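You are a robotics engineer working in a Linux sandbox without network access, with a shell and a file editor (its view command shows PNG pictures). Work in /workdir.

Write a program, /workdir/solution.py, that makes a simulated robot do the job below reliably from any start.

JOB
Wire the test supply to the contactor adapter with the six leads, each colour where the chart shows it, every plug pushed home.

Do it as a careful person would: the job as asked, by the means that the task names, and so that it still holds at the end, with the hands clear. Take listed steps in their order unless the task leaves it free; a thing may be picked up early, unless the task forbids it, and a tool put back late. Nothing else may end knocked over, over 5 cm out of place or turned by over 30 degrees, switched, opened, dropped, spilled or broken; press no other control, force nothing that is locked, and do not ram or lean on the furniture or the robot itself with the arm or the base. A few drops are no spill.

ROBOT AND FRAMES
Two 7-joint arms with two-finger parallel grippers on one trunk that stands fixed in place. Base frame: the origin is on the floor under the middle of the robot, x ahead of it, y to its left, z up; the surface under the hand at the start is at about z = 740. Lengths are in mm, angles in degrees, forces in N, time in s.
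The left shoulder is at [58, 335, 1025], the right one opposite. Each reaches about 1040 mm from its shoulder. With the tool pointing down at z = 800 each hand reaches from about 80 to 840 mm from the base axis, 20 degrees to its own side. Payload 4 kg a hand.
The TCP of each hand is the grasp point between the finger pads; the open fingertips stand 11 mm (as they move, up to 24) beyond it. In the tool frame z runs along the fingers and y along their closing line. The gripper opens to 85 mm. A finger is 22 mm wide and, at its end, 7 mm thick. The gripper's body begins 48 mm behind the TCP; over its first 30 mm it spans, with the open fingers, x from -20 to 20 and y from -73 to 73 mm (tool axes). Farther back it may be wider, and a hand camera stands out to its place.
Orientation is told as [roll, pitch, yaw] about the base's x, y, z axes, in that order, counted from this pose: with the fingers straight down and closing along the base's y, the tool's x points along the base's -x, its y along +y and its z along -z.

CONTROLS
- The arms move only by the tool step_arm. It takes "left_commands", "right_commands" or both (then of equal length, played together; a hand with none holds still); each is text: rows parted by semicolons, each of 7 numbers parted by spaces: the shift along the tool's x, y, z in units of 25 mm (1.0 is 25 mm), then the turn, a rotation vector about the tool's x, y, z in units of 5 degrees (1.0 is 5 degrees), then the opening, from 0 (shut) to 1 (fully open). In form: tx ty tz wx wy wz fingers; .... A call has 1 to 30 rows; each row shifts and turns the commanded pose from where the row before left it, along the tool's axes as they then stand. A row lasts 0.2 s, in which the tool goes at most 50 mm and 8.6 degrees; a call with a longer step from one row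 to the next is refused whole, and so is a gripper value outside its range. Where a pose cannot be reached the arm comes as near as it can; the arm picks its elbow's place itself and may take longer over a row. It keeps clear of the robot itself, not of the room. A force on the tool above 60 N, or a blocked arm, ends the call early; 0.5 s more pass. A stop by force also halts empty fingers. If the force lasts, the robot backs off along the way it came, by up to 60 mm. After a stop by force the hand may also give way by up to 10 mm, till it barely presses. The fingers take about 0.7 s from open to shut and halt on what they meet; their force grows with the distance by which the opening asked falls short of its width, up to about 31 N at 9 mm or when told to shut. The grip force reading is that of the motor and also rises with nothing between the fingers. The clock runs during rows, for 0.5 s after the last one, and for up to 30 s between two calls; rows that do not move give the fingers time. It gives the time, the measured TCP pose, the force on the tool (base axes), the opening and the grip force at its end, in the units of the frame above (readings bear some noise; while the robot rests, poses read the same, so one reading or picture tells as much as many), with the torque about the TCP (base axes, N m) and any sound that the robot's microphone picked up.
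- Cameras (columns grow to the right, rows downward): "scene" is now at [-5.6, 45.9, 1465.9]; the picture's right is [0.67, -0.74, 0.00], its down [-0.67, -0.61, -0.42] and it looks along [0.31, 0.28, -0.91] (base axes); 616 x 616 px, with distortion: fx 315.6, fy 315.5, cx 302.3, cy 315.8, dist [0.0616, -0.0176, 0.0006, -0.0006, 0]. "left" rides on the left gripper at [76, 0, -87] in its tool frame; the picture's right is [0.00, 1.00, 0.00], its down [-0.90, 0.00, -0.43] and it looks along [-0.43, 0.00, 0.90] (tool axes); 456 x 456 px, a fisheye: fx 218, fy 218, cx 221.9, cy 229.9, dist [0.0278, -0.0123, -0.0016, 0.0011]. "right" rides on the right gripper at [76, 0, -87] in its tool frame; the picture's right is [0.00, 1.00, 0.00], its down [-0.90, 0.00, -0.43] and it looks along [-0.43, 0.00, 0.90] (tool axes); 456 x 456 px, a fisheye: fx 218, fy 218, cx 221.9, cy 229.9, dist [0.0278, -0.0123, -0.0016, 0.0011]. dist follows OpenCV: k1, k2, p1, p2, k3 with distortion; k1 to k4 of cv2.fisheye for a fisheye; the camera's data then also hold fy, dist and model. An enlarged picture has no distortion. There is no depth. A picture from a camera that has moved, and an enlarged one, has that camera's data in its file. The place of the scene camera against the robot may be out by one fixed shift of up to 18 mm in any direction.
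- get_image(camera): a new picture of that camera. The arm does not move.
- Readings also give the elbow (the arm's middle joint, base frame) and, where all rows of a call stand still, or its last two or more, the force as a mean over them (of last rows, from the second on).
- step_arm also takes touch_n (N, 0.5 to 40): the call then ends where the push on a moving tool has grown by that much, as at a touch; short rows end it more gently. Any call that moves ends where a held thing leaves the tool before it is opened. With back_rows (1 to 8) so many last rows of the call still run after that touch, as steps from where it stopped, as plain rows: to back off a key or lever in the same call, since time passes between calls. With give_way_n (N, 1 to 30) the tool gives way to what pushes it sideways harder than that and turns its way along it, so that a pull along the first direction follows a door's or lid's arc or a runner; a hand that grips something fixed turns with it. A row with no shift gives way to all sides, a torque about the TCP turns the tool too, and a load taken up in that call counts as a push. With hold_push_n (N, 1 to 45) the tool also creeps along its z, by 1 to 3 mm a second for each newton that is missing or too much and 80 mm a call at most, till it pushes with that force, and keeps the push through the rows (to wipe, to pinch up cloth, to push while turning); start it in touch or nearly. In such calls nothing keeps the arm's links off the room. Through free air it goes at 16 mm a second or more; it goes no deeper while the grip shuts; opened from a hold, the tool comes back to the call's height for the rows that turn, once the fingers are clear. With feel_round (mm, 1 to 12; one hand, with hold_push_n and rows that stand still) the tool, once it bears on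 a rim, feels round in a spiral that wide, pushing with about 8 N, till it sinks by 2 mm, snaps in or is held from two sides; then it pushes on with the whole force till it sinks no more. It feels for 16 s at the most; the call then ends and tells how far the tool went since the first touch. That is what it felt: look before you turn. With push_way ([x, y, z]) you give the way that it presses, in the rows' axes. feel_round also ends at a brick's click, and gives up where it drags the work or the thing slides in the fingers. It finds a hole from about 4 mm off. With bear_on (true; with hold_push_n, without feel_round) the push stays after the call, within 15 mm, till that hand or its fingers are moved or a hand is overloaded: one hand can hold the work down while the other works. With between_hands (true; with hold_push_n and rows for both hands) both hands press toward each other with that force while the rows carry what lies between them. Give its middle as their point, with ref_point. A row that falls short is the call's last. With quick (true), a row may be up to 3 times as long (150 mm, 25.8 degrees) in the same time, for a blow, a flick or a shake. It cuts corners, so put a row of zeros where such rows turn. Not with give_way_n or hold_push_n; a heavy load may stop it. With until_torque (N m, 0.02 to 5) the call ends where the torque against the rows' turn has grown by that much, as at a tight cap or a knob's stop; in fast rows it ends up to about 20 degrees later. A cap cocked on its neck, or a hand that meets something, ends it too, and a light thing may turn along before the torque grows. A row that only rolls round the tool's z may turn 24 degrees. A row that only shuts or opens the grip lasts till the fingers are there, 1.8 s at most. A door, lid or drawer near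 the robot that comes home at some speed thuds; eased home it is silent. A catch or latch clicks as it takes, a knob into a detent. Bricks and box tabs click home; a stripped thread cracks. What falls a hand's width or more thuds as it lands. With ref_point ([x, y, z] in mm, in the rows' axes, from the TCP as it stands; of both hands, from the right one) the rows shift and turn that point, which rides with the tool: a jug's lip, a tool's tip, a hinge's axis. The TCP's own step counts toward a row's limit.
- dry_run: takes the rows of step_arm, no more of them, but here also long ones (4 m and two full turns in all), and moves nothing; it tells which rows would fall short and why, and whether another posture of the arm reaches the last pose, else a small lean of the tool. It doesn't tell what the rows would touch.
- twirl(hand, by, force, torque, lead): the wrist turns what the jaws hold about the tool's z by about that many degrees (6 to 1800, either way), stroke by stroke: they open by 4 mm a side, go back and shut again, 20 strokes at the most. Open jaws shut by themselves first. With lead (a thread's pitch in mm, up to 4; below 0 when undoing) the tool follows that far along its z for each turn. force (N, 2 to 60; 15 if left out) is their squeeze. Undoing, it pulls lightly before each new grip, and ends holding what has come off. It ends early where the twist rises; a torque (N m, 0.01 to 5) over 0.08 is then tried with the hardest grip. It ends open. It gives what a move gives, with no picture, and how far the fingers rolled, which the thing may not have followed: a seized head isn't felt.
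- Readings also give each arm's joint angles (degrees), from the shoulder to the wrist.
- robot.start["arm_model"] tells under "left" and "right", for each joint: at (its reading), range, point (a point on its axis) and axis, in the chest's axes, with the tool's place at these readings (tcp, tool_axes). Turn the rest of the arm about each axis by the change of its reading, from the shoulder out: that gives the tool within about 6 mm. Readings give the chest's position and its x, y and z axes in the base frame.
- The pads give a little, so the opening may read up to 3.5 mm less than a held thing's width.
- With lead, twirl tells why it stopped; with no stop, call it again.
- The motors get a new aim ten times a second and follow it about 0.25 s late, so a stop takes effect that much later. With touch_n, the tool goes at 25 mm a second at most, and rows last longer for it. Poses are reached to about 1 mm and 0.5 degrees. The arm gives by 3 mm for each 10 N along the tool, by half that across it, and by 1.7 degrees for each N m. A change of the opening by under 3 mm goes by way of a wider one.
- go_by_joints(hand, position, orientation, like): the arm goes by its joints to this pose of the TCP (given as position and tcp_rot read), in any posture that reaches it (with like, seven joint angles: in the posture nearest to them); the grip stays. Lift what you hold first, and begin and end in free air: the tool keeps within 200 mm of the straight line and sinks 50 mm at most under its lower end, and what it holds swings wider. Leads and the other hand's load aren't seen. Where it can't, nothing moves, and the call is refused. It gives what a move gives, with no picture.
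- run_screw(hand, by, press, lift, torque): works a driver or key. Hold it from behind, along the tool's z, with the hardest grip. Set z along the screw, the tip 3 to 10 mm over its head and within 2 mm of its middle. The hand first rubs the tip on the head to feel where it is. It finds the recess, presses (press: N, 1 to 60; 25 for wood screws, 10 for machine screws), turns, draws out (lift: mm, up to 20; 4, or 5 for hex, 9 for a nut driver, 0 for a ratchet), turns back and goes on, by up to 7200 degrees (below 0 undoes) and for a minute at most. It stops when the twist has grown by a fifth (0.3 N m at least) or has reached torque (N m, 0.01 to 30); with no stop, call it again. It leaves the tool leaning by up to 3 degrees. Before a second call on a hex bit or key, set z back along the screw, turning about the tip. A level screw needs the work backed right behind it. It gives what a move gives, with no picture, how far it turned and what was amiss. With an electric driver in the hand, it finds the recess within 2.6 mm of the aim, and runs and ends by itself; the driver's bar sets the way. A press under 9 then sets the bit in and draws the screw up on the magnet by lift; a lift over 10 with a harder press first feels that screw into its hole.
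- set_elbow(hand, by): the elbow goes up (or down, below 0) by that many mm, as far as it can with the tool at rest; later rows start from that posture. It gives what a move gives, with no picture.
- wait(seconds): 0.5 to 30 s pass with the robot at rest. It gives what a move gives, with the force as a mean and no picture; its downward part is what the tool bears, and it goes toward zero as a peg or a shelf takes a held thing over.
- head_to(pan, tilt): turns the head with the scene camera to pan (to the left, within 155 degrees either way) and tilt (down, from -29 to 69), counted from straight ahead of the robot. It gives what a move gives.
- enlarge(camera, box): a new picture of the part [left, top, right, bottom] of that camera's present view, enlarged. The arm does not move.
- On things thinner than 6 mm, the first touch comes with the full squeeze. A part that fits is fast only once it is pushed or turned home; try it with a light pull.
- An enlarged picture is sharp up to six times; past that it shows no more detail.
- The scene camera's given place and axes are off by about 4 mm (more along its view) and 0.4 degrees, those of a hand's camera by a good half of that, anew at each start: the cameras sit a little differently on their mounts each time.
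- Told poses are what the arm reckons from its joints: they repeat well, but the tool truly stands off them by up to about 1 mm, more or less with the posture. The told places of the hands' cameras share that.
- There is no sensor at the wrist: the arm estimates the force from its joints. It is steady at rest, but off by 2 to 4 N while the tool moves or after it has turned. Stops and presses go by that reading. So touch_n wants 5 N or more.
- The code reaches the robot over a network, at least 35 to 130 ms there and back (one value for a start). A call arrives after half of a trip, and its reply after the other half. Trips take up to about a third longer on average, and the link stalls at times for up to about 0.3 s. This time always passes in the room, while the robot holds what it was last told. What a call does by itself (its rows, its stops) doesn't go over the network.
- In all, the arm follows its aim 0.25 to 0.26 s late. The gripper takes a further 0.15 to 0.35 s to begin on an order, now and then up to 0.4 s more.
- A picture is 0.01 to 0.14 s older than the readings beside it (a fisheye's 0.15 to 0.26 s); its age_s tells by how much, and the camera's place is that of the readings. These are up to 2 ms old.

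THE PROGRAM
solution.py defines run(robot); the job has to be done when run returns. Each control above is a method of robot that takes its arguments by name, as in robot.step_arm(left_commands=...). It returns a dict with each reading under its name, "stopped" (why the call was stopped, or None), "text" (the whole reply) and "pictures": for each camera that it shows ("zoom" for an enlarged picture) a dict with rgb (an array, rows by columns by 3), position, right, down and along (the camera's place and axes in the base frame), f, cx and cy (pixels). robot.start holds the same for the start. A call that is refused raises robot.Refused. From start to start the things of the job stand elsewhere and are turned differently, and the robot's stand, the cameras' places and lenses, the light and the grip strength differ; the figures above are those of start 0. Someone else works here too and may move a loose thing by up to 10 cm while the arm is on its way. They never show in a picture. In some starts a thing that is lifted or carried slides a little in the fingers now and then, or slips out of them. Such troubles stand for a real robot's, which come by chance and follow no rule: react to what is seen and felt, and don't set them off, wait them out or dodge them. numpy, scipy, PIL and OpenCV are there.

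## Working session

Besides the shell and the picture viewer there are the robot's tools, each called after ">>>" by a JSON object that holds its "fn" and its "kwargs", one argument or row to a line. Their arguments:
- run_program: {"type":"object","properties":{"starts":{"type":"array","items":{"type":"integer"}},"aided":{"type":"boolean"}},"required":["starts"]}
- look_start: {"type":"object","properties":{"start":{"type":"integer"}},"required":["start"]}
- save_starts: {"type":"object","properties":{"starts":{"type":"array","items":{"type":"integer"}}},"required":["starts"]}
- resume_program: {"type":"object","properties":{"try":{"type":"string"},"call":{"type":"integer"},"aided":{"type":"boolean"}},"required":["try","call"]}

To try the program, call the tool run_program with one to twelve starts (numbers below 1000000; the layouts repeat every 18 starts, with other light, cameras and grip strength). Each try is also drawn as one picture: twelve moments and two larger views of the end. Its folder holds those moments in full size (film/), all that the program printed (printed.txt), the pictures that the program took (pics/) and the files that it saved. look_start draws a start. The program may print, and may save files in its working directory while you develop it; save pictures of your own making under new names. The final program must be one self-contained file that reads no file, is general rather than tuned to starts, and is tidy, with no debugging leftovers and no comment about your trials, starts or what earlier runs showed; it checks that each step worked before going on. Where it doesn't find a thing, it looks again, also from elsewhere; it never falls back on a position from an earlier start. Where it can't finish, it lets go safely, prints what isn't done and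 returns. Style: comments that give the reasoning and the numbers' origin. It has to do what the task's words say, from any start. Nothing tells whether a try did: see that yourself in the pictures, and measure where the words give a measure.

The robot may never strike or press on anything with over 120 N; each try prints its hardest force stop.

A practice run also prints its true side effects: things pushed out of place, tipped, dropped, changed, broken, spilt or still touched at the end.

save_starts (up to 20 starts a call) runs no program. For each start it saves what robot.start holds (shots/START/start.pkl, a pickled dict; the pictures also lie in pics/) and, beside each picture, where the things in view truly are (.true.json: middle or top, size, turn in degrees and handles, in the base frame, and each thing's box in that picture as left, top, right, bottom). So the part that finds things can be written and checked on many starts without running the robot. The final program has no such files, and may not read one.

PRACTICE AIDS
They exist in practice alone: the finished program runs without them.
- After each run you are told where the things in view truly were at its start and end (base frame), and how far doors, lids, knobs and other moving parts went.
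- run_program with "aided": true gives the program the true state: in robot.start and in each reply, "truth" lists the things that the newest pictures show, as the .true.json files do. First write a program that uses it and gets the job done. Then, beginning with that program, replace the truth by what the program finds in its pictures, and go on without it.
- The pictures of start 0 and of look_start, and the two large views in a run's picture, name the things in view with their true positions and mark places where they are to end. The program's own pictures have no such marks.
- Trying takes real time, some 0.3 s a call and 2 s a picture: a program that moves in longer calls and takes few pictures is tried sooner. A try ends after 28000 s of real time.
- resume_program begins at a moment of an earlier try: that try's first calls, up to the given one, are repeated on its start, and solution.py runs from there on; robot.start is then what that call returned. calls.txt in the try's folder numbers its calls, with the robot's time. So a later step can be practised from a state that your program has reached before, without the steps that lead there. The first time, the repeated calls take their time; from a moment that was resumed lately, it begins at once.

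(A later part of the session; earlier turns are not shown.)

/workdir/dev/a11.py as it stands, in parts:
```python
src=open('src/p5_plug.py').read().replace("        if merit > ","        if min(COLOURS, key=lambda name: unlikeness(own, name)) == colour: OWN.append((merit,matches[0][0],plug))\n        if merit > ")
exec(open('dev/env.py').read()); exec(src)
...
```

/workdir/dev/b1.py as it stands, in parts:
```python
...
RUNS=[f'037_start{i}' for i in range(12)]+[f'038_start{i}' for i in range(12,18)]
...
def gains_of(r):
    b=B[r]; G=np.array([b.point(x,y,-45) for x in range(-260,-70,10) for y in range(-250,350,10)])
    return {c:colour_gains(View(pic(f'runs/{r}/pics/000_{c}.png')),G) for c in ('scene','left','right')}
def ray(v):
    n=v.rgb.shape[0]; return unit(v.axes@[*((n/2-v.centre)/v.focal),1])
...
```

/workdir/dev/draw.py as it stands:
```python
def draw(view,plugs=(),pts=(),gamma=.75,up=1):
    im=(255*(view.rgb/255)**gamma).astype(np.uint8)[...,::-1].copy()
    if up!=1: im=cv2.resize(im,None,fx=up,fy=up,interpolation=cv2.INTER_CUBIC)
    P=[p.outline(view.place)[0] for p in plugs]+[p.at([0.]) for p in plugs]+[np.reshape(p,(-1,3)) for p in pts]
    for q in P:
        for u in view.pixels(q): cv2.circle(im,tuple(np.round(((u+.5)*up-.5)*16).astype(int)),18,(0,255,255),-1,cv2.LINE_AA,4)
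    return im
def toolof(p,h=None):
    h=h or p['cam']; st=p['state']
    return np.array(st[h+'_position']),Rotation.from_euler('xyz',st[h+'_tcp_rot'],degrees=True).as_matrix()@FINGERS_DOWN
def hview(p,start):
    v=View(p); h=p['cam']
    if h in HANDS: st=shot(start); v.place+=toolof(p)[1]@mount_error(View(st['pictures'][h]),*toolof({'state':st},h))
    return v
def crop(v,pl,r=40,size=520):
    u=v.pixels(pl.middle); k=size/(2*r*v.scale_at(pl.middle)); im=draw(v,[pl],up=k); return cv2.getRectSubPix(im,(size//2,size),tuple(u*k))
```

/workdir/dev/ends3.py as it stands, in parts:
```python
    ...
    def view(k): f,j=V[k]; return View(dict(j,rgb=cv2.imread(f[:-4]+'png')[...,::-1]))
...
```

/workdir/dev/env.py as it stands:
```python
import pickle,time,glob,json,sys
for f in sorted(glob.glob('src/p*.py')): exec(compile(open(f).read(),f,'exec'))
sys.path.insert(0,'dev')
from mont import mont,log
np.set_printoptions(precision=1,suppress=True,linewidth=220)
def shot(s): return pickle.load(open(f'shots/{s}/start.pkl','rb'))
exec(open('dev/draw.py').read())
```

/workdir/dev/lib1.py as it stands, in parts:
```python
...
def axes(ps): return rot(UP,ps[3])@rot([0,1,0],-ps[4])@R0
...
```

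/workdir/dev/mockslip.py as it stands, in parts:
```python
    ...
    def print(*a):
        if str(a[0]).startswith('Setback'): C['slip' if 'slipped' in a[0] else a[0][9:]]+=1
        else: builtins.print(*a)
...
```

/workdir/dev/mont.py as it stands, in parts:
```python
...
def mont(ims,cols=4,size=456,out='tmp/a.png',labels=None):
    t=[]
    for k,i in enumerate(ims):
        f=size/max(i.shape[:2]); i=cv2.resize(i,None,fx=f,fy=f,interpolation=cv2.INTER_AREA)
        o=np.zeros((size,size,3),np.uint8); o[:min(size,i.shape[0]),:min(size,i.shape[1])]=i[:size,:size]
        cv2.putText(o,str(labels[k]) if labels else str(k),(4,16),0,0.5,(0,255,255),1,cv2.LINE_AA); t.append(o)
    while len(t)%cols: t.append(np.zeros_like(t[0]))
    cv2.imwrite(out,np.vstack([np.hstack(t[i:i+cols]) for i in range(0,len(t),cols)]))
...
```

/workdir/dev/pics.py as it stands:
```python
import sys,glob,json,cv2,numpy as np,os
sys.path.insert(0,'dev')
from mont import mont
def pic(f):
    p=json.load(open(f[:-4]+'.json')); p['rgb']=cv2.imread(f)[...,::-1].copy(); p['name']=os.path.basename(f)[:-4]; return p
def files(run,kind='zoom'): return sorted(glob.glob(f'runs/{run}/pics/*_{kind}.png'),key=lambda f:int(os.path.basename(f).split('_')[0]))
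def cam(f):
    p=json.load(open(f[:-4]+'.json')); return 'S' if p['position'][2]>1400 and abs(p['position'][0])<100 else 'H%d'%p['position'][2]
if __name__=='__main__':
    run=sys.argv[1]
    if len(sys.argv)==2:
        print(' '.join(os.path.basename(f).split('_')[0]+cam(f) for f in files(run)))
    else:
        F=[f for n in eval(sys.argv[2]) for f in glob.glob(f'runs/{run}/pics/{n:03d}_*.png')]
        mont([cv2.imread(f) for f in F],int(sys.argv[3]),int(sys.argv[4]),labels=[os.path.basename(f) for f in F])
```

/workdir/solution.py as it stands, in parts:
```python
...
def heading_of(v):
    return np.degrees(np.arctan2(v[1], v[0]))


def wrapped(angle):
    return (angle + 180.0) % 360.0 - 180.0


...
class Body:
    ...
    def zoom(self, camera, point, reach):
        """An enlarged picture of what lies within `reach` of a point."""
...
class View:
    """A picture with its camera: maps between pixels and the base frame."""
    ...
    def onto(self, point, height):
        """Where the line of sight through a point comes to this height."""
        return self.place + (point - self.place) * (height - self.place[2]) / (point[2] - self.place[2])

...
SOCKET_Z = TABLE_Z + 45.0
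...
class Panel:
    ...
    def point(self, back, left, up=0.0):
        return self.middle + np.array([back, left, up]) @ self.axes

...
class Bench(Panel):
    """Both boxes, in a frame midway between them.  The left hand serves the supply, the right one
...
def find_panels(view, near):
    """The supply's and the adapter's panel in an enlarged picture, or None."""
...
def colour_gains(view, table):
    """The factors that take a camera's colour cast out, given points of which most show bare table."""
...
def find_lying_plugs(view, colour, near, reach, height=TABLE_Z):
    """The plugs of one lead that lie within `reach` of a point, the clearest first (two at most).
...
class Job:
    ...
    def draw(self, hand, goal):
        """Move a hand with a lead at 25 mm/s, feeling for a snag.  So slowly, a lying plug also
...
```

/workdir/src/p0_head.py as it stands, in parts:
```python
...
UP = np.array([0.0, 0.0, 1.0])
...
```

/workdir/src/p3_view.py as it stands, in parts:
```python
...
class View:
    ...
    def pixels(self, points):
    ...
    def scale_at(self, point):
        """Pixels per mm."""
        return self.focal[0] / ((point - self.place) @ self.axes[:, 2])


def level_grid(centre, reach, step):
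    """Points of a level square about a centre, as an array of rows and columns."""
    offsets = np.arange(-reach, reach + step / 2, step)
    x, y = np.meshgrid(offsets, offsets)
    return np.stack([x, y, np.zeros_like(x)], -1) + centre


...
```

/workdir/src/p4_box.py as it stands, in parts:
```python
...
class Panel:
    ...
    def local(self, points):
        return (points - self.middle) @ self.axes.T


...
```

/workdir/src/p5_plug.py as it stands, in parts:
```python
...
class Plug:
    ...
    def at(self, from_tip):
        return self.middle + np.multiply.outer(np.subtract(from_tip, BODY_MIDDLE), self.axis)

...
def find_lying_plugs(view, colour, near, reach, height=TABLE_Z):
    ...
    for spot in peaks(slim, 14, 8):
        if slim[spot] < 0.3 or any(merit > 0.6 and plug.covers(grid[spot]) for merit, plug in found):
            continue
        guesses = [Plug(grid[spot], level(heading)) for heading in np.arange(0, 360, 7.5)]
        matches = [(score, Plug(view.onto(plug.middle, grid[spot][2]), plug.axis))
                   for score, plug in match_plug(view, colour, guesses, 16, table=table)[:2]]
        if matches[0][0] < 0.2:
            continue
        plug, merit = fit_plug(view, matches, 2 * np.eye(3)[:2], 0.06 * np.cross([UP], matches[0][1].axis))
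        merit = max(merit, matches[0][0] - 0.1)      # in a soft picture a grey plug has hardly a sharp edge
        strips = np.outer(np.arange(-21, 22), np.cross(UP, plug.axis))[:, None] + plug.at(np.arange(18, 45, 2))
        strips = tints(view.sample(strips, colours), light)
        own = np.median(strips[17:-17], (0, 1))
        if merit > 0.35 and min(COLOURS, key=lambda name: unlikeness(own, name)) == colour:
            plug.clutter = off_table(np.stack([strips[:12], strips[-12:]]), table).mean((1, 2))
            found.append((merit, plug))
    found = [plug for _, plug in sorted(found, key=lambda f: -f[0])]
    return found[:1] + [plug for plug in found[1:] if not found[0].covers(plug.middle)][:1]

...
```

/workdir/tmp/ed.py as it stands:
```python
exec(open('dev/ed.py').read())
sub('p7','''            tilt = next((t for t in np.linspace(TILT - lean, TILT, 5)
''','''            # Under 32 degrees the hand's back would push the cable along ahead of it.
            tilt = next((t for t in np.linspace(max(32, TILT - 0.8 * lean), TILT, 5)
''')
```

```bash
cd /workdir && md5sum solution.py && cat dev/b1.py && cat > dev/g1.py <<'E'
exec(open('dev/env.py').read())
from pics import pic
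r='047_start729553'
def P(n,k='zoom'): return pic(f'runs/{r}/pics/{n:03d}_{k}.png')
V=[f for f in sorted(glob.glob(f'runs/{r}/pics/*zoom.png'))]
v0=View(pic(V[0])); ray=v0.axes@np.r_[(np.array(v0.rgb.shape[1::-1])/2-v0.centre)/v0.focal,1]
bench=Bench(find_panels(v0,v0.onto(v0.place+100*ray,SOCKET_Z)))
table=np.array([bench.point(b,l,-45) for b in range(-260,-70,10) for l in range(-250,350,10)])
g=colour_gains(View(P(0,'left')),table); print(g)
_m=match_plug
def match_plug(*a,**k):
    m=_m(*a,**k); h=np.array([heading_of(p.axis) for _,p in m]); j=np.argmax(np.abs(wrapped(h-h[0]))>120)
    print('    match %.2f'%m[0][0],m[0][1].middle,round(h[0]),' reverse %.2f'%m[j][0],m[j][1].middle,round(h[j])); return m
_f=fit_plug
def fit_plug(*a,**k):
    p,m=_f(*a,**k); print('      fit %.2f'%m,p.middle,round(heading_of(p.axis))); return p,m
ims=[]
for n,reach in ((110,140),(112,75),(119,140),(122,75),(129,140),(131,75)):
    v=View(P(n),g); near=np.array([468,161,746.5]); print(n)
    Q=find_lying_plugs(v,'grey',near,reach)
    print('  ',[(q.middle,round(heading_of(q.axis))) for q in Q]); ims.append(draw(v,Q,up=2))
mont(ims,3,640)
E
python3 dev/g1.py
```

```text
86e5c29daeafc52bca67de9d04c71653  solution.py
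exec(open('dev/env.py').read())
from pics import pic,files
import re,os
np.set_printoptions(precision=2)
RUNS=[f'037_start{i}' for i in range(12)]+[f'038_start{i}' for i in range(12,18)]
def bench_of(run):
    v=View(pic(f'runs/{run}/pics/000_scene.png')); c=View(pic(files(run)[0]))
    return Bench(find_panels(c,spot_panels(v)[0].middle))
try: B={k:Bench([Panel(*p) for p in v]) for k,v in pickle.load(open('tmp/benches.pkl','rb')).items()}
except Exception:
    B={r:bench_of(r) for r in RUNS}; pickle.dump({k:[(p.middle,p.heading) for p in b.panels.values()] for k,b in B.items()},open('tmp/benches.pkl','wb'))
def gains_of(r):
    b=B[r]; G=np.array([b.point(x,y,-45) for x in range(-260,-70,10) for y in range(-250,350,10)])
    return {c:colour_gains(View(pic(f'runs/{r}/pics/000_{c}.png')),G) for c in ('scene','left','right')}
def ray(v):
    n=v.rgb.shape[0]; return unit(v.axes@[*((n/2-v.centre)/v.focal),1])
def station_pics(r):
    """hand pictures taken at the station"""
    b=B[r]; out=[]
    for f in files(r):
        j=json.load(open(f[:-4]+'.json')); p=b.local(np.array(j['position']))
        if 865<j['position'][2]<895 and -310<p[0]<-205 and j['along'][2]>-0.7:
            hand='left' if np.array(j['along'])@b.axes[1]<0 else 'right'
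            out.append((f,hand))
    return out
def logged(run,what):
    """(picture, colour, middle, axis, merit, expected, line) from a Spy run"""
    n,s=run.split('_start'); L=log(int(n),s); out=[]; p=None
    for l in open(f'runs/{run}/trace.txt'):
        m=re.search(r' pic(\d+)$',l.rstrip())
        if m: p=L[int(m[1])]; call=l
        m=re.match(r'\s+'+what+r' (\w+) \[(.*?)\] ax \[(.*?)\] merit (\S+) vs expected \[(.*?)\]',l)
        if m:
            mid,ax,vs=(np.array(m[k].split(),float) for k in (2,3,5)); out.append((p,m[1],mid,ax,float(m[4]),mid-vs,call))
    return out
def spy_gains(run):
    if run not in B:
        n,s=run.split('_start'); B[run]=Bench(find_panels(View(log(int(n),s)[0]),spot_panels(View(pic(f'runs/{run}/pics/000_scene.png')))[0].middle))
        pickle.dump({k:[(p.middle,p.heading) for p in b.panels.values()] for k,b in B.items()},open('tmp/benches.pkl','wb'))
    return gains_of(run)
SPY=[os.path.basename(d) for d in sorted(glob.glob('runs/02[3-6]_*')+glob.glob('runs/036_*')) if os.path.exists(d+'/trace.txt') and open(d+'/trace.txt').read().count('find_hanging_plug')>15]
[1. 1. 1.]
110
    match 0.56 [468.3 117.8 751.1] 180  reverse 0.42 [469.  118.5 750.8] 0
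      fit 0.24 [467.1 118.2 746.5] 2
    match 0.58 [466.4 161.1 752. ] 180  reverse 0.46 [469.6 161.1 750.5] 0
      fit 0.32 [464.5 161.4 746.5] -180
    match 0.62 [463.8 116.1 741.4] 180  reverse 0.47 [464.5 116.1 741.1] 0
      fit 0.28 [464.4 117.2 746.5] 178
    match 0.63 [463.8 160.9 741.4] 180  reverse 0.49 [464.5 160.9 741.1] 0
      fit 0.33 [464.5 161.4 746.5] -180
    match 0.37 [607.1 227.2 739.8] 0  reverse 0.22 [607.1 229.1 739.8] 180
      fit 0.18 [606.9 225.1 746.5] 0
    match 0.27 [594.6  39.4 745.7] -98  reverse 0.25 [594.8  55.6 745.7] 98
      fit 0.16 [595.   39.1 746.5] -91
    match 0.29 [386.8 204.  746.1] 158  reverse 0.28 [377.8 206.6 750.4] -15
      fit 0.28 [373.5 207.9 746.5] -15
    match 0.26 [597.7 213.6 744.4] -83  reverse 0.24 [595.9 206.7 745.2] 98
      fit 0.13 [596.9 213.5 746.5] -83
   [(array([464.5, 161.4, 746.5]), -180), (array([464.4, 117.2, 746.5]), 178)]
112
    match 0.55 [469.4 160.6 751.1] 180  reverse 0.44 [471.1 160.6 750.3] 0
      fit 0.22 [468.9 160.5 746.5] 0
    match 0.55 [469.  118.5 750.8] 180  reverse 0.42 [470.7 119.1 750. ] 0
      fit 0.33 [468.  117.2 746.5] 180
    match 0.63 [465.7 115.7 741.4] 180  reverse 0.44 [465.7 115.7 741.4] 0
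      fit 0.35 [468.  117.2 746.5] 180
    match 0.64 [465.6 160.4 741.9] 180  reverse 0.46 [466.2 160.4 741.7] 0
      fit 0.28 [468.5 160.5 746.5] 179
    match 0.19 [424.3 184.5 751.6] 0  reverse 0.18 [427.1 184.5 750.3] 180
    match 0.22 [421.5 134.5 742.5] 15  reverse 0.21 [427.1 136.4 739.8] -158
      fit 0.21 [423.7 134.7 746.5] 11
    match 0.20 [422.  188.5 742.2] -8  reverse 0.19 [427.1 187.2 739.8] 165
    match 0.31 [455.1 160.7 739.8] 0  reverse 0.31 [455.1 160.1 739.8] 180
      fit 0.12 [459.3 160.3 746.5] -179
   [(array([468.5, 160.5, 746.5]), 179), (array([468. , 117.2, 746.5]), 180)]
119
    match 0.57 [470.  161.1 750.8] 180  reverse 0.46 [470.  161.1 750.8] 0
      fit 0.32 [468.6 161.2 746.5] -180
    match 0.57 [467.4 118.6 752. ] 180  reverse 0.46 [470.  118.5 750.8] 0
      fit 0.26 [468.1 118.5 746.5] 2
    match 0.64 [465.1 160.9 741.7] 180  reverse 0.49 [465.8 160.9 741.4] 0
      fit 0.37 [465.6 161.3 746.5] 180
    match 0.63 [464.8 116.1 741.4] 180  reverse 0.48 [465.5 116.1 741.1] 0
      fit 0.22 [465.5 116.9 746.5] -179
    match 0.38 [608.1 227.8 739.8] 0  reverse 0.22 [608.1 229.1 739.8] 180
      fit 0.18 [607.5 224.9 746.5] 0
    match 0.28 [595.2  39.7 745.4] -98  reverse 0.25 [595.9  52.2 745.2] 98
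      fit 0.16 [595.6  39.5 746.5] -91
    match 0.30 [388.4 203.6 751.1] 158  reverse 0.25 [384.  205.3 753.2] -15
      fit 0.27 [385.9 204.5 746.5] 164
    match 0.30 [369.4 208.5 753. ] -15  reverse 0.29 [386.  204.1 745.1] 158
      fit 0.26 [363.3 210.6 746.5] -16
   [(array([465.6, 161.3, 746.5]), 180), (array([465.5, 116.9, 746.5]), -179)]
122
    match 0.65 [464.6 161.2 751.1] 180  reverse 0.49 [464.  161.2 750.8] 0
      fit 0.41 [468.1 161.2 746.5] 179
    match 0.70 [470.3 116.1 741.4] 180  reverse 0.51 [470.3 116.1 741.4] 0
      fit 0.45 [467.2 117.6 746.5] 179
    match 0.61 [463.6 118.8 751.1] 180  reverse 0.45 [463.6 118.8 751.1] 0
      fit 0.42 [467.2 117.6 746.5] 179
    match 0.71 [470.7 161.4 741.1] 180  reverse 0.52 [470.7 161.4 741.1] 0
      fit 0.42 [468.1 161.2 746.5] 179
    match 0.31 [508.1 190.5 751.3] -165  reverse 0.26 [502.  188.5 748.4] 15
      fit 0.24 [511.  191.6 746.5] -168
    match 0.36 [514.  138.  742.7] 172  reverse 0.30 [508.4 139.1 740.1] -15
      fit 0.26 [512.3 137.5 746.5] 172
    match 0.35 [512.6 191.7 742.5] -165  reverse 0.30 [507.6 189.7 740.1] 23
      fit 0.21 [509.9 191.3 746.5] -167
    match 0.34 [510.5 138.1 748.6] 172  reverse 0.28 [504.8 139.8 746. ] -15
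      fit 0.25 [512.4 137.5 746.5] 172
   [(array([468.1, 161.2, 746.5]), 179), (array([467.2, 117.6, 746.5]), 179)]
129
    match 0.56 [467.7 162.1 752.4] 180  reverse 0.44 [470.9 162.1 750.9] 0
      fit 0.31 [466.3 162.2 746.5] -180
    match 0.57 [468.  119.5 751.8] 180  reverse 0.46 [470.6 119.5 750.6] 0
      fit 0.26 [466.  118.4 746.5] 180
    match 0.64 [465.1 117.2 741.6] 180  reverse 0.48 [465.8 117.1 741.3] 0
      fit 0.30 [466.  118.4 746.5] 180
    match 0.63 [465.8 161.9 741.3] 180  reverse 0.48 [466.5 161.9 741. ] 0
      fit 0.36 [466.2 162.2 746.5] -180
    match 0.37 [608.1 228.9 739.7] 0  reverse 0.22 [608.1 230.7 739.7] 180
      fit 0.19 [608.1 226.3 746.5] 0
    match 0.28 [596.1  30.  745.4] -98  reverse 0.26 [596.4  57.5 745.4] 98
      fit 0.14 [596.2  57.9 746.5] 97
    match 0.30 [387.8 202.7 750.4] 158  reverse 0.27 [382.6 204.4 753. ] -15
      fit 0.26 [384.3 204.6 746.5] 168
    match 0.30 [384.  204.1 745. ] 158  reverse 0.29 [367.3 208.5 753.1] -8
      fit 0.25 [361.7 209.2 746.5] -10
   [(array([466. , 118.4, 746.5]), 180), (array([466.2, 162.2, 746.5]), -180)]
131
    match 0.57 [470.4 160.5 751.1] 180  reverse 0.45 [471.5 160.5 750.5] 0
      fit 0.25 [470.1 160.4 746.5] 1
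    match 0.55 [471.  118.4 750.8] 180  reverse 0.42 [472.6 119.1 750. ] 0
      fit 0.33 [469.5 117.2 746.5] 180
    match 0.62 [467.2 115.5 741.7] 180  reverse 0.44 [467.2 115.5 741.7] 0
      fit 0.36 [469.5 117.2 746.5] 180
    match 0.64 [467.2 160.7 741.7] 180  reverse 0.48 [467.7 160.7 741.4] 0
      fit 0.33 [469.7 160.4 746.5] 179
    match 0.19 [426.2 184.4 752.1] 0  reverse 0.18 [434.1 185.7 748.4] 165
    match 0.22 [421.3 133.5 741.1] 15  reverse 0.18 [400.9 137.  750.8] -173
      fit 0.22 [425.7 134.4 746.5] 12
    match 0.22 [424.1 188.  742.2] -8  reverse 0.20 [429.1 186.8 739.8] 165
      fit 0.19 [429.1 186.2 746.5] -14
    match 0.22 [426.2 135.  747.4] 15  reverse 0.18 [442.1 115.1 739.8] 180
      fit 0.21 [425.7 134.4 746.5] 12
   [(array([469.7, 160.4, 746.5]), 179), (array([469.5, 117.2, 746.5]), 180)]
```

```bash
cd /workdir && cat > dev/g2.py <<'E'
exec(open('dev/b1.py').read())
cv2.setNumThreads(1)
R=[os.path.basename(d) for d in sorted(glob.glob('runs/04[247]_start*'))]+RUNS
part=int(sys.argv[1]); R=R[part::2]
def bench_of(r):
    for f in files(r)[:3]:
        v0=View(pic(f)); P=find_panels(v0,v0.onto(v0.place+100*ray(v0),SOCKET_Z))
        if P: return Bench(P)
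_f=fit_plug; cases=[]; cur=None; N={}
def fit_plug(view,matches,*a,**k):
    p,m=_f(view,matches,*a,**k)
    if max(m,matches[0][0]-.1)>0.35:
        N[cur[2]]=N.get(cur[2],0)+1
        if matches[0][1].axis@matches[1][1].axis<0:
            top=matches[0][1]; u=view.pixels(top.middle); k=200/(90*view.scale_at(top.middle))
            im=draw(view,[],[top.at(np.array([0.,-1,-2,-3]))],up=k)
            cases.append((cur,matches[0][0],matches[1][0],m,p.axis@top.axis<0,cv2.getRectSubPix(im,(200,200),tuple(u*k))))
    return p,m
for r in R:
    if r not in B: B[r]=bench_of(r)
    g=gains_of(r); print(r,{k:v for k,v in g.items()},flush=True)
    for f in files(r):
        j=json.load(open(f[:-4]+'.json')); z=j['position'][2]
        if z<1010 and j['along'][2]<-0.85:
            v=View(pic(f)); near=v.onto(v.place+100*ray(v),746.5)
            if B[r].local(near)[0]>-60: continue
            # the camera is not recorded: take the gains that suit the table best
            t=level_grid(near,70,5).reshape(-1,3); e=colour_gains(v,t)
            gg=min((g['left'],g['right']),key=lambda x:np.abs(np.log(x/e)).max())
            v=View(pic(f),gg); cur=(r,os.path.basename(f)[:3],'grey')
            find_lying_plugs(v,'grey',near,75 if z<940 else 140)
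pickle.dump((cases,N),open(f'tmp/rev{part}.pkl','wb'))
E
(OMP_NUM_THREADS=1 OPENBLAS_NUM_THREADS=1 timeout 560 python3 dev/g2.py 0 > tmp/g0.txt 2>&1 & OMP_NUM_THREADS=1 OPENBLAS_NUM_THREADS=1 timeout 560 python3 dev/g2.py 1 > tmp/g1.txt 2>&1; wait); cat tmp/g0.txt tmp/g1.txt | sed 's/array//g' | cut -c1-130
```

```text
042_start304594 {'scene': ([1.01, 1.  , 0.99]), 'left': ([1.02, 1.01, 0.98]), 'right': ([1.01, 1.01, 0.98])}
042_start433735 {'scene': ([1.  , 0.99, 1.  ]), 'left': ([0.99, 0.99, 1.02]), 'right': ([1.03, 1.  , 0.97])}
042_start560085 {'scene': ([0.99, 0.97, 1.03]), 'left': ([1.  , 0.98, 1.01]), 'right': ([1.01, 1.  , 0.99])}
042_start745598 {'scene': ([0.9 , 1.01, 1.11]), 'left': ([1.03, 0.99, 0.97]), 'right': ([1.06, 1.  , 0.95])}
042_start779969 {'scene': ([1.03, 1.  , 0.97]), 'left': ([1.03, 1.  , 0.97]), 'right': ([1.  , 1.01, 0.99])}
042_start883612 {'scene': ([0.99, 0.99, 1.02]), 'left': ([0.98, 0.99, 1.04]), 'right': ([0.95, 1.  , 1.04])}
044_start186332 {'scene': ([1.02, 1.  , 0.98]), 'left': ([1.09, 0.99, 0.93]), 'right': ([1.03, 1.  , 0.97])}
044_start451271 {'scene': ([1.01, 0.99, 1.  ]), 'left': ([1.06, 1.04, 0.91]), 'right': ([0.97, 1.  , 1.03])}
044_start629268 {'scene': ([0.99, 0.98, 1.03]), 'left': ([0.93, 0.99, 1.09]), 'right': ([0.98, 0.99, 1.03])}
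044_start727582 {'scene': ([0.92, 1.01, 1.08]), 'left': ([0.96, 1.01, 1.04]), 'right': ([0.99, 1.01, 1.  ])}
044_start834030 {'scene': ([0.99, 1.  , 1.01]), 'left': ([1.  , 1.01, 1.  ]), 'right': ([0.97, 1.01, 1.02])}
044_start848637 {'scene': ([1.02, 1.  , 0.99]), 'left': ([1.01, 1.  , 0.99]), 'right': ([1.01, 1.01, 0.98])}
047_start123567 {'scene': ([1.03, 1.01, 0.96]), 'left': ([1.02, 1.02, 0.96]), 'right': ([1.06, 1.01, 0.93])}
047_start217151 {'scene': ([0.98, 1.  , 1.01]), 'left': ([1., 1., 1.]), 'right': ([1.01, 1.01, 0.98])}
047_start240501 {'scene': ([1.06, 1.01, 0.93]), 'left': ([1.06, 1.01, 0.94]), 'right': ([1.06, 1.01, 0.93])}
047_start424928 {'scene': ([1.02, 0.99, 0.99]), 'left': ([1.  , 0.99, 1.  ]), 'right': ([1.01, 1.  , 0.99])}
047_start894197 {'scene': ([1.04, 1.01, 0.95]), 'left': ([1.03, 1.  , 0.97]), 'right': ([1.05, 0.99, 0.96])}
037_start0 {'scene': ([1., 1., 1.]), 'left': ([1.  , 1.02, 0.98]), 'right': ([1.  , 1.01, 0.99])}
037_start2 {'scene': ([0.95, 1.  , 1.05]), 'left': ([0.99, 1.  , 1.02]), 'right': ([1.  , 0.99, 1.01])}
037_start4 {'scene': ([1.04, 1.  , 0.96]), 'left': ([1.02, 1.  , 0.99]), 'right': ([1.05, 1.  , 0.95])}
037_start6 {'scene': ([0.99, 1.  , 1.02]), 'left': ([0.97, 1.  , 1.03]), 'right': ([0.98, 1.  , 1.01])}
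037_start8 {'scene': ([1.02, 1.  , 0.97]), 'left': ([1.  , 1.01, 0.99]), 'right': ([1.04, 1.01, 0.96])}
037_start10 {'scene': ([1.03, 1.01, 0.96]), 'left': ([1.03, 1.  , 0.96]), 'right': ([1.03, 1.02, 0.96])}
038_start12 {'scene': ([1.03, 0.98, 1.  ]), 'left': ([1.  , 0.99, 1.01]), 'right': ([0.97, 1.  , 1.04])}
038_start14 {'scene': ([0.99, 1.01, 1.  ]), 'left': ([1.02, 1.  , 0.98]), 'right': ([0.99, 1.01, 1.  ])}
038_start16 {'scene': ([0.99, 0.98, 1.03]), 'left': ([1.04, 0.98, 0.98]), 'right': ([1.01, 0.99, 1.  ])}
042_start312123 {'scene': ([1.04, 0.99, 0.97]), 'left': ([1.05, 0.99, 0.96]), 'right': ([1.02, 1.  , 0.98])}
042_start45014 {'scene': ([0.94, 1.01, 1.06]), 'left': ([0.94, 1.01, 1.05]), 'right': ([0.95, 1.  , 1.05])}
042_start636060 {'scene': ([1.01, 1.01, 0.97]), 'left': ([1.01, 1.01, 0.98]), 'right': ([1.03, 1.01, 0.96])}
042_start776375 {'scene': ([1.04, 0.99, 0.97]), 'left': ([1.02, 1.  , 0.97]), 'right': ([1.02, 1.01, 0.98])}
042_start825290 {'scene': ([0.97, 1.  , 1.03]), 'left': ([0.98, 1.  , 1.02]), 'right': ([0.99, 1.  , 1.01])}
042_start885839 {'scene': ([0.99, 1.02, 0.99]), 'left': ([0.99, 1.  , 1.01]), 'right': ([1.01, 1.01, 0.98])}
044_start439313 {'scene': ([1.07, 0.99, 0.95]), 'left': ([0.98, 1.  , 1.02]), 'right': ([1.  , 1.01, 0.99])}
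044_start500779 {'scene': ([0.98, 0.99, 1.03]), 'left': ([1.03, 0.99, 0.98]), 'right': ([0.97, 1.  , 1.03])}
044_start647130 {'scene': ([0.99, 0.99, 1.02]), 'left': ([1.04, 0.99, 0.97]), 'right': ([0.99, 0.99, 1.02])}
044_start737571 {'scene': ([0.94, 0.99, 1.08]), 'left': ([0.95, 0.99, 1.06]), 'right': ([0.93, 1.  , 1.08])}
044_start835162 {'scene': ([0.95, 1.  , 1.05]), 'left': ([1., 1., 1.]), 'right': ([1.01, 1.  , 0.99])}
044_start852799 {'scene': ([0.98, 1.  , 1.03]), 'left': ([0.96, 1.  , 1.04]), 'right': ([0.95, 1.  , 1.05])}
047_start216504 {'scene': ([0.96, 1.01, 1.03]), 'left': ([0.99, 1.01, 0.99]), 'right': ([0.97, 1.01, 1.01])}
047_start218368 {'scene': ([1.02, 0.99, 0.99]), 'left': ([1.02, 0.99, 0.99]), 'right': ([1., 1., 1.])}
047_start292543 {'scene': ([0.98, 1.  , 1.02]), 'left': ([0.92, 0.98, 1.1 ]), 'right': ([0.98, 1.  , 1.02])}
047_start729553 {'scene': ([0.99, 1.  , 1.01]), 'left': ([0.99, 1.  , 1.01]), 'right': ([0.99, 1.  , 1.  ])}
047_start90638 {'scene': ([1.01, 0.99, 0.99]), 'left': ([1.  , 0.99, 1.01]), 'right': ([1.02, 0.99, 0.99])}
037_start1 {'scene': ([1.12, 0.99, 0.91]), 'left': ([1.03, 1.  , 0.97]), 'right': ([1.02, 1.01, 0.98])}
037_start3 {'scene': ([1.  , 0.99, 1.01]), 'left': ([0.98, 0.99, 1.03]), 'right': ([0.98, 0.99, 1.03])}
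037_start5 {'scene': ([1.01, 1.  , 0.99]), 'left': ([1.01, 1.01, 0.97]), 'right': ([1.  , 1.02, 0.98])}
037_start7 {'scene': ([0.97, 0.99, 1.04]), 'left': ([0.96, 0.99, 1.04]), 'right': ([0.96, 0.99, 1.05])}
037_start9 {'scene': ([1., 1., 1.]), 'left': ([0.99, 1.  , 1.  ]), 'right': ([0.91, 1.02, 1.08])}
037_start11 {'scene': ([0.97, 1.02, 1.  ]), 'left': ([0.97, 0.98, 1.05]), 'right': ([0.93, 1.  , 1.07])}
038_start13 {'scene': ([0.97, 0.99, 1.04]), 'left': ([1.  , 0.99, 1.01]), 'right': ([1.  , 0.99, 1.01])}
038_start15 {'scene': ([1.04, 1.  , 0.97]), 'left': ([1.01, 1.  , 0.99]), 'right': ([1.03, 1.  , 0.97])}
038_start17 {'scene': ([0.96, 1.  , 1.04]), 'left': ([0.94, 1.01, 1.05]), 'right': ([0.96, 1.01, 1.03])}
```

```bash
cd /workdir && cat > dev/g3.py <<'E'
exec(open('dev/env.py').read())
C=[];n=0
for p in (0,1):
    c,N=pickle.load(open(f'tmp/rev{p}.pkl','rb')); C+=c; n+=N['grey']
print(n,'fits;',len(C),'with a reversed runner-up;',sum(c[4] for c in C),'chose it')
S=sorted([c for c in C if c[4]],key=lambda c:-c[1])
for c in S[:54]: print(c[0][:2],'%.2f %.2f fit %.2f'%c[1:4])
mont([c[5] for c in S[:54]],9,200,labels=['%.2f/%.2f'%c[1:3] for c in S[:54]])
E
python3 dev/g3.py
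```

```text
915 fits; 562 with a reversed runner-up; 154 chose it
('044_start629268', '102') 0.65 0.50 fit 0.31
('042_start885839', '123') 0.58 0.47 fit 0.34
('047_start729553', '131') 0.57 0.45 fit 0.25
('037_start4', '495') 0.52 0.44 fit 0.27
('042_start825290', '099') 0.52 0.46 fit 0.33
('037_start4', '108') 0.50 0.45 fit 0.31
('042_start825290', '099') 0.47 0.44 fit 0.33
('044_start737571', '109') 0.46 0.39 fit 0.20
('037_start6', '016') 0.42 0.40 fit 0.55
('037_start8', '016') 0.42 0.39 fit 0.46
('038_start17', '017') 0.42 0.40 fit 0.44
('038_start16', '018') 0.42 0.42 fit 0.57
('037_start0', '013') 0.42 0.41 fit 0.55
('047_start894197', '108') 0.41 0.39 fit 0.36
('038_start17', '015') 0.41 0.41 fit 0.54
('037_start6', '018') 0.41 0.40 fit 0.49
('037_start6', '016') 0.41 0.37 fit 0.53
('042_start304594', '016') 0.40 0.39 fit 0.55
('044_start737571', '012') 0.40 0.39 fit 0.52
('042_start779969', '016') 0.40 0.40 fit 0.55
('037_start0', '015') 0.40 0.40 fit 0.51
('038_start16', '018') 0.40 0.39 fit 0.54
('042_start560085', '015') 0.40 0.37 fit 0.50
('038_start17', '015') 0.40 0.39 fit 0.50
('047_start217151', '015') 0.40 0.39 fit 0.56
('042_start45014', '016') 0.40 0.37 fit 0.51
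('044_start629268', '016') 0.40 0.37 fit 0.35
('037_start0', '013') 0.40 0.38 fit 0.54
('042_start776375', '016') 0.40 0.39 fit 0.52
('037_start5', '017') 0.40 0.37 fit 0.41
('037_start7', '017') 0.39 0.39 fit 0.37
('037_start0', '013') 0.39 0.36 fit 0.54
('044_start834030', '012') 0.39 0.37 fit 0.53
('044_start439313', '015') 0.39 0.39 fit 0.53
('037_start0', '013') 0.39 0.38 fit 0.54
('044_start647130', '015') 0.39 0.38 fit 0.51
('047_start240501', '014') 0.39 0.37 fit 0.47
('037_start8', '014') 0.38 0.38 fit 0.56
('047_start218368', '015') 0.38 0.36 fit 0.52
('044_start848637', '016') 0.38 0.37 fit 0.43
('042_start560085', '015') 0.38 0.35 fit 0.49
('038_start12', '015') 0.38 0.38 fit 0.51
('044_start834030', '015') 0.38 0.38 fit 0.42
('042_start776375', '016') 0.37 0.37 fit 0.51
('037_start3', '014') 0.37 0.37 fit 0.50
('047_start90638', '015') 0.37 0.37 fit 0.52
('044_start848637', '016') 0.37 0.36 fit 0.41
('038_start13', '017') 0.37 0.36 fit 0.41
('044_start835162', '018') 0.37 0.37 fit 0.50
('037_start9', '063') 0.37 0.35 fit 0.52
('037_start9', '451') 0.37 0.34 fit 0.51
('047_start729553', '019') 0.37 0.37 fit 0.35
('047_start216504', '012') 0.37 0.37 fit 0.55
('044_start647130', '015') 0.37 0.35 fit 0.50
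```

View /workdir/tmp/a.png

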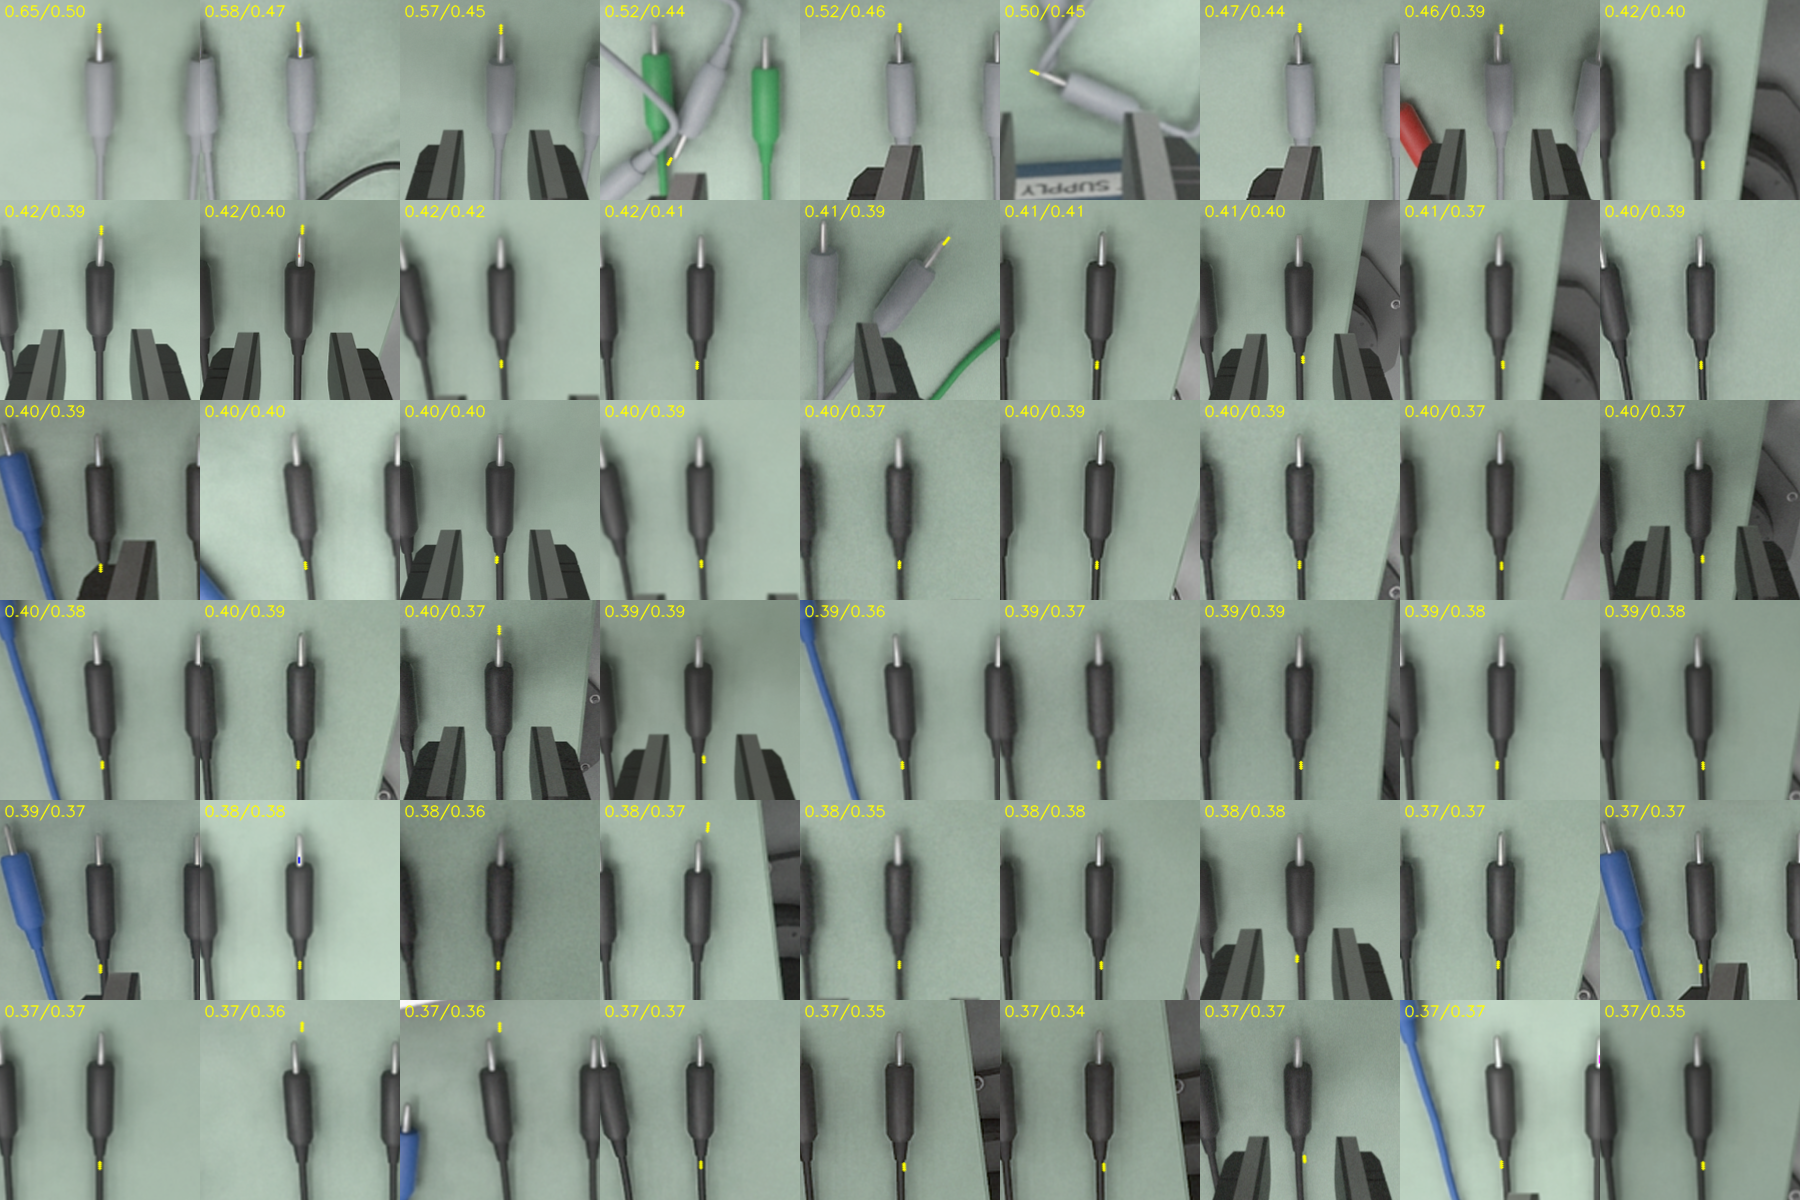

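```bash
cd /workdir && cat dev/ed.py dev/mk.sh dev/x9.py dev/e18.py && python3 - <<'E'
s=open('src/p5_plug.py').read()
old='''        plug, merit = fit_plug(view, matches, 2 * np.eye(3)[:2], 0.06 * np.cross([UP], matches[0][1].axis))
        merit = max(merit, matches[0][0] - 0.1)      # in a soft picture a grey plug has hardly a sharp edge
'''
new='''        changes = 2 * np.eye(3)[:2], 0.06 * np.cross([UP], matches[0][1].axis)
        plug, merit = fit_plug(view, matches, *changes)
        if merit < matches[0][0] - 0.1:
            # In a soft picture a grey plug has hardly a sharp edge, and only its colour tells its ends apart.
            plug, merit = fit_plug(view, matches[:1], *changes)[0], matches[0][0] - 0.1
'''
assert s.count(old)==1
open('src/p5_plug.py','w').write(s.replace(old,new))
E
sed -n 55,168p src/p2_body.py; sed -n 1,30p src/p1_arm.py
```

```text
def sub(f,a,b):
    import glob
    f=f if '/' in f else glob.glob(f'src/{f}*.py')[0]
    s=open(f).read(); assert s.count(a)==1,(f,s.count(a),a); open(f,'w').write(s.replace(a,b))
def between(f,a,z,b):
    """replace from a up to (not including) z"""
    import glob
    f=f if '/' in f else glob.glob(f'src/{f}*.py')[0]
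    s=open(f).read(); assert s.count(a)==1,(f,s.count(a),a); i=s.index(a); j=s.index(z,i+len(a)) if z else len(s); open(f,'w').write(s[:i]+b+s[j:])
#!/bin/bash
# dev build: parts + spy + experiment
cd /workdir; cat src/p*.py dev/spy.py "$@" > solution.py; python3 -m py_compile solution.py
def setup(robot):
    globals()['mount_error']=lambda *a:np.zeros(3)
    job=Job(robot); body=job.body
    body.holds={'left':UPRIGHT}; body.opening={'left':0,'right':AJAR}
    return job,body
def MAIN(robot):
    job,body=setup(robot); h='left'
    def tell(t):
        r=body.reading; v=robot.get_image(camera=h)
        print(t,r[h+'_position'],r[h+'_tcp_rot'],r[h+'_force'],r[h+'_torque'],[(p['centre'],p.get('tilt')) for p in robot.plugs('grey') if p['centre'][0]>660])
    tell('start'); _n=body.nudge
    def nudge(*a,**k): _n(*a,**k); tell('nudge')
    body.nudge=nudge
    for again in range(4):
        if again: body.let_go(h); tell('open'); body.zoom(h,body.aim[h][:3]-25*UP,45); job.grip_in_socket(h)
        job.press(h,17+again)
        if body.snapped: break
    print(body.snapped)
import glob,re,numpy as np,collections,sys
np.set_printoptions(precision=1,suppress=True,linewidth=200)
def st(l):
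    m=re.search(r'\| (\w) \[(.*?)\] \[(.*?)\] F\[(.*?)\]',l); return m[1],np.array(eval(m[2])),eval(m[3]),np.array(eval(m[4]))
C=collections.Counter(); OK=[]
for f in sorted(glob.glob(f'runs/{sys.argv[1]}*/trace.txt')):
    L=open(f).read().split('\n'); i=0; col=''
    while i<len(L):
        if L[i].startswith('====='): col=L[i][6:]
        if 'line_up<' in L[i] and 'nudge<press' in L[i+1]:
            k=i+1
            while k<len(L) and re.search('press|let_go|grip|find_hole<',L[k]) and not L[k].startswith('>>>'): k+=1
            P=[l for l in L[i+1:k] if 'nudge<press' in l][::2]; feel=any('find_hole<' in l for l in L[i+1:k])
            C[len(P),feel]+=1
            if len(P)>1:
                h,p0,o,F0=st(L[i]); a=np.radians(o[1]); R=np.array([[np.cos(a),np.sin(a),0],[-np.sin(a),np.cos(a),0],[0,0,1]])
                ax=np.array(re.search(r'ax \[(.*?)\]',L[i-2])[1].split(),float)
                row=np.r_[R@(st(P[0])[1]-p0),R@(st(P[1])[1]-p0),R@(st(P[1])[3]-F0),(R@ax)[:2]*57]
                if len(P)>2 or feel: print(f[5:20],L[i].split()[0],h,col,o,len(P),int(feel),row)
                else: OK.append(row)
            i=k
        i+=1
print(C); print(np.mean(OK,0),np.std(OK,0))
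    def tool(self, hand):
        spin = Rotation.from_euler("xyz", self.reading[hand + "_tcp_rot"], degrees=True)
        return np.array(self.reading[hand + "_position"]), spin.as_matrix() @ FINGERS_DOWN

    def pose(self, hand):
        tcp, axes = self.tool(hand)
        heading = heading_of(axes[:, 1]) - 90
        return pose(tcp + axes @ GRIP, heading, np.degrees(np.arctan2(axes[:, 2] @ level(heading), -axes[2, 2])))

    def joints(self, hand):
        return np.radians([self.reading[hand + "_joint angles"]])

    def width(self, hand):
        return self.reading[hand + "_gripper_width"]

    def has_plug(self, hand):
        return PLUG_WIDTHS[0] < self.width(hand) < PLUG_WIDTHS[1]

    def listen(self, reply):
        self.snapped += sum(line.count("snap") - line.count("pop")
                            for line in reply["text"].split("\n") if line.startswith("heard"))
        return reply

    def note(self, reading):
        self.reading = self.listen(reading)

    def count_from_here(self, hand):
        self.aim[hand], self.told[hand] = self.pose(hand), self.tool(hand)

    def check_holds(self):
        lost = [hand for hand in self.holds if not self.has_plug(hand)]
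        for hand in lost:
            self.let_go(hand)
        if lost:
            raise Trouble(f"the plug slipped out of the {lost[0]} hand")

    # Moves

    def play(self, rows, **options):
        """Send rows of [shift in mm, turn in degrees] with each hand's present opening."""
        commands = {hand + "_commands": ";".join(
            " ".join(f"{v:.5f}" for v in (*row[:3] / 25, *row[3:] / 5, self.opening[hand] / FULL_OPEN))
            for row in rows[hand]) for hand in rows}
        try:
            self.note(self.robot.step_arm(**commands, **options))
        except self.robot.Refused as refusal:
            for hand in rows:
                self.count_from_here(hand)
            raise NoWay(f"a move was refused: {refusal}") from None

    def set_fingers(self, hand, opening):
        self.opening[hand] = opening
        self.play({hand: np.zeros((1, 6))})
        if self.reading["stopped"]:
            self.count_from_here(hand)

    def grip(self, hand, how):
        self.set_fingers(hand, 0)
        if not self.has_plug(hand):
            width = self.width(hand)
            self.let_go(hand)
            kind = EmptyHand if width <= PLUG_WIDTHS[0] else Trouble
            raise kind(f"the {hand} hand shut to {width} mm instead of on a plug")
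        self.holds[hand] = how

    def let_go(self, hand, opening=AJAR):
        self.holds.pop(hand, None)
        self.set_fingers(hand, opening)

    def glide(self, goals, seconds=0.2, ease=0.0, rest=0, resumed=False, **options):
        """Move one or both hands straight to their goals; tells whether nothing stopped the move.

        With ease = 1 the speed rises and falls as one smooth wave, which hardly sets a hanging
        plug swinging once the move lasts two of its periods (1.1 s each).
        """
        changes = {hand: change_between(self.aim[hand], goal) for hand, goal in goals.items()}
        # After a stop the closing line may be out of level; that is put right on the way.
        skews = {hand: Rotation.from_matrix(tool_axes(self.aim[hand]).T @ self.told[hand][1]).as_rotvec(degrees=True)
                 for hand in goals}
        # A row may go 50 mm and turn 8.6 degrees.
        least = max(max(np.linalg.norm(c[:3]) / 45, (np.linalg.norm(c[3:]) + np.linalg.norm(skews[hand])) / 8)
                    for hand, c in changes.items())
        count = int(max(1, np.ceil(least * (1 + ease)), round(seconds / 0.2)))
        if count + rest > 30:                                        # too long for one call
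            halfway = {hand: self.aim[hand] + change / 2 for hand, change in changes.items()}
            return (self.glide(halfway, seconds / 2, ease, **options)
                    and self.glide(goals, seconds / 2, ease, rest, **options))
        share = np.linspace(0, 1, count + 1)
        share -= ease * np.sin(2 * np.pi * share) / (2 * np.pi)
        rows = {}
        for hand, change in changes.items():
            way = self.aim[hand] + change * share[:, None]
            axes = tool_axes(way) @ Rotation.from_rotvec(np.outer(1 - share, skews[hand]), degrees=True).as_matrix()
            places = way[:, :3] - axes @ GRIP
            shifts = np.einsum("nij,ni->nj", axes[:-1], np.diff(places, axis=0))
            turns = Rotation.from_matrix(axes[:-1].transpose(0, 2, 1) @ axes[1:]).as_rotvec(degrees=True)
            rows[hand] = np.vstack([np.hstack([shifts, turns]), np.zeros((rest, 6))])
            self.aim[hand], self.told[hand] = way[-1], (places[-1], axes[-1])
        self.play(rows, **options)
        stopped, short = self.reading["stopped"], "as far as the arm can" in self.reading["text"]
        if stopped or short:
            for hand in goals:
                self.count_from_here(hand)
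        self.check_holds()
        if stopped and "left the tool" in stopped and not resumed:   # only a cable, since the plugs are held
            return self.glide(goals, seconds, ease, rest, True, **options)
        if stopped and "touch_n" not in options:
            raise Trouble(f"a move was {stopped}")
        if short and not stopped and any(np.abs(change_between(self.aim[h], goals[h])).max() > 4 for h in goals):
            raise Trouble("an arm fell short of its goal")
        return not stopped

    def nudge(self, hand, by, seconds=0.2, **options):
        return self.glide({hand: shifted(self.aim[hand], by)}, seconds, **options)
# --------------------------------------------------------------------------- hand and arm

# A hand's pose is [x, y, z, heading, tilt]: the place of GRIP, the way that the side
# without the camera faces, and how far the fingers lean that way from straight down.
# The closing line is always level.
FINGERS_DOWN = np.diag([-1.0, 1.0, -1.0])
GRIP = np.array([0.0, 0.0, 14.0])   # tool frame: 10 mm short of the nearly shut fingertips
PAD_END, PAD_HALF = 24.0, 11.0      # fingertip beyond the TCP, and half a finger's width
FULL_OPEN = 85.0
AJAR = 23.0                         # 5 mm clear of a plug on each side, and still slim
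STRAIN_LIMIT = 8.0                  # in the units of Arm.strain: a joint about 4 degrees from its stop


def pose(place, heading, tilt):
    return np.array([*place, heading, tilt], float)


def shifted(hand_pose, by):
    return hand_pose + np.array([*by, 0.0, 0.0])


def tool_axes(hand_pose):
    heading, tilt = np.radians(hand_pose[..., 3]), np.radians(hand_pose[..., 4])
    return turn(UP, heading) @ turn((0, 1, 0), -tilt) @ FINGERS_DOWN


def tcp_of(hand_pose):
    return hand_pose[..., :3] - tool_axes(hand_pose) @ GRIP
```

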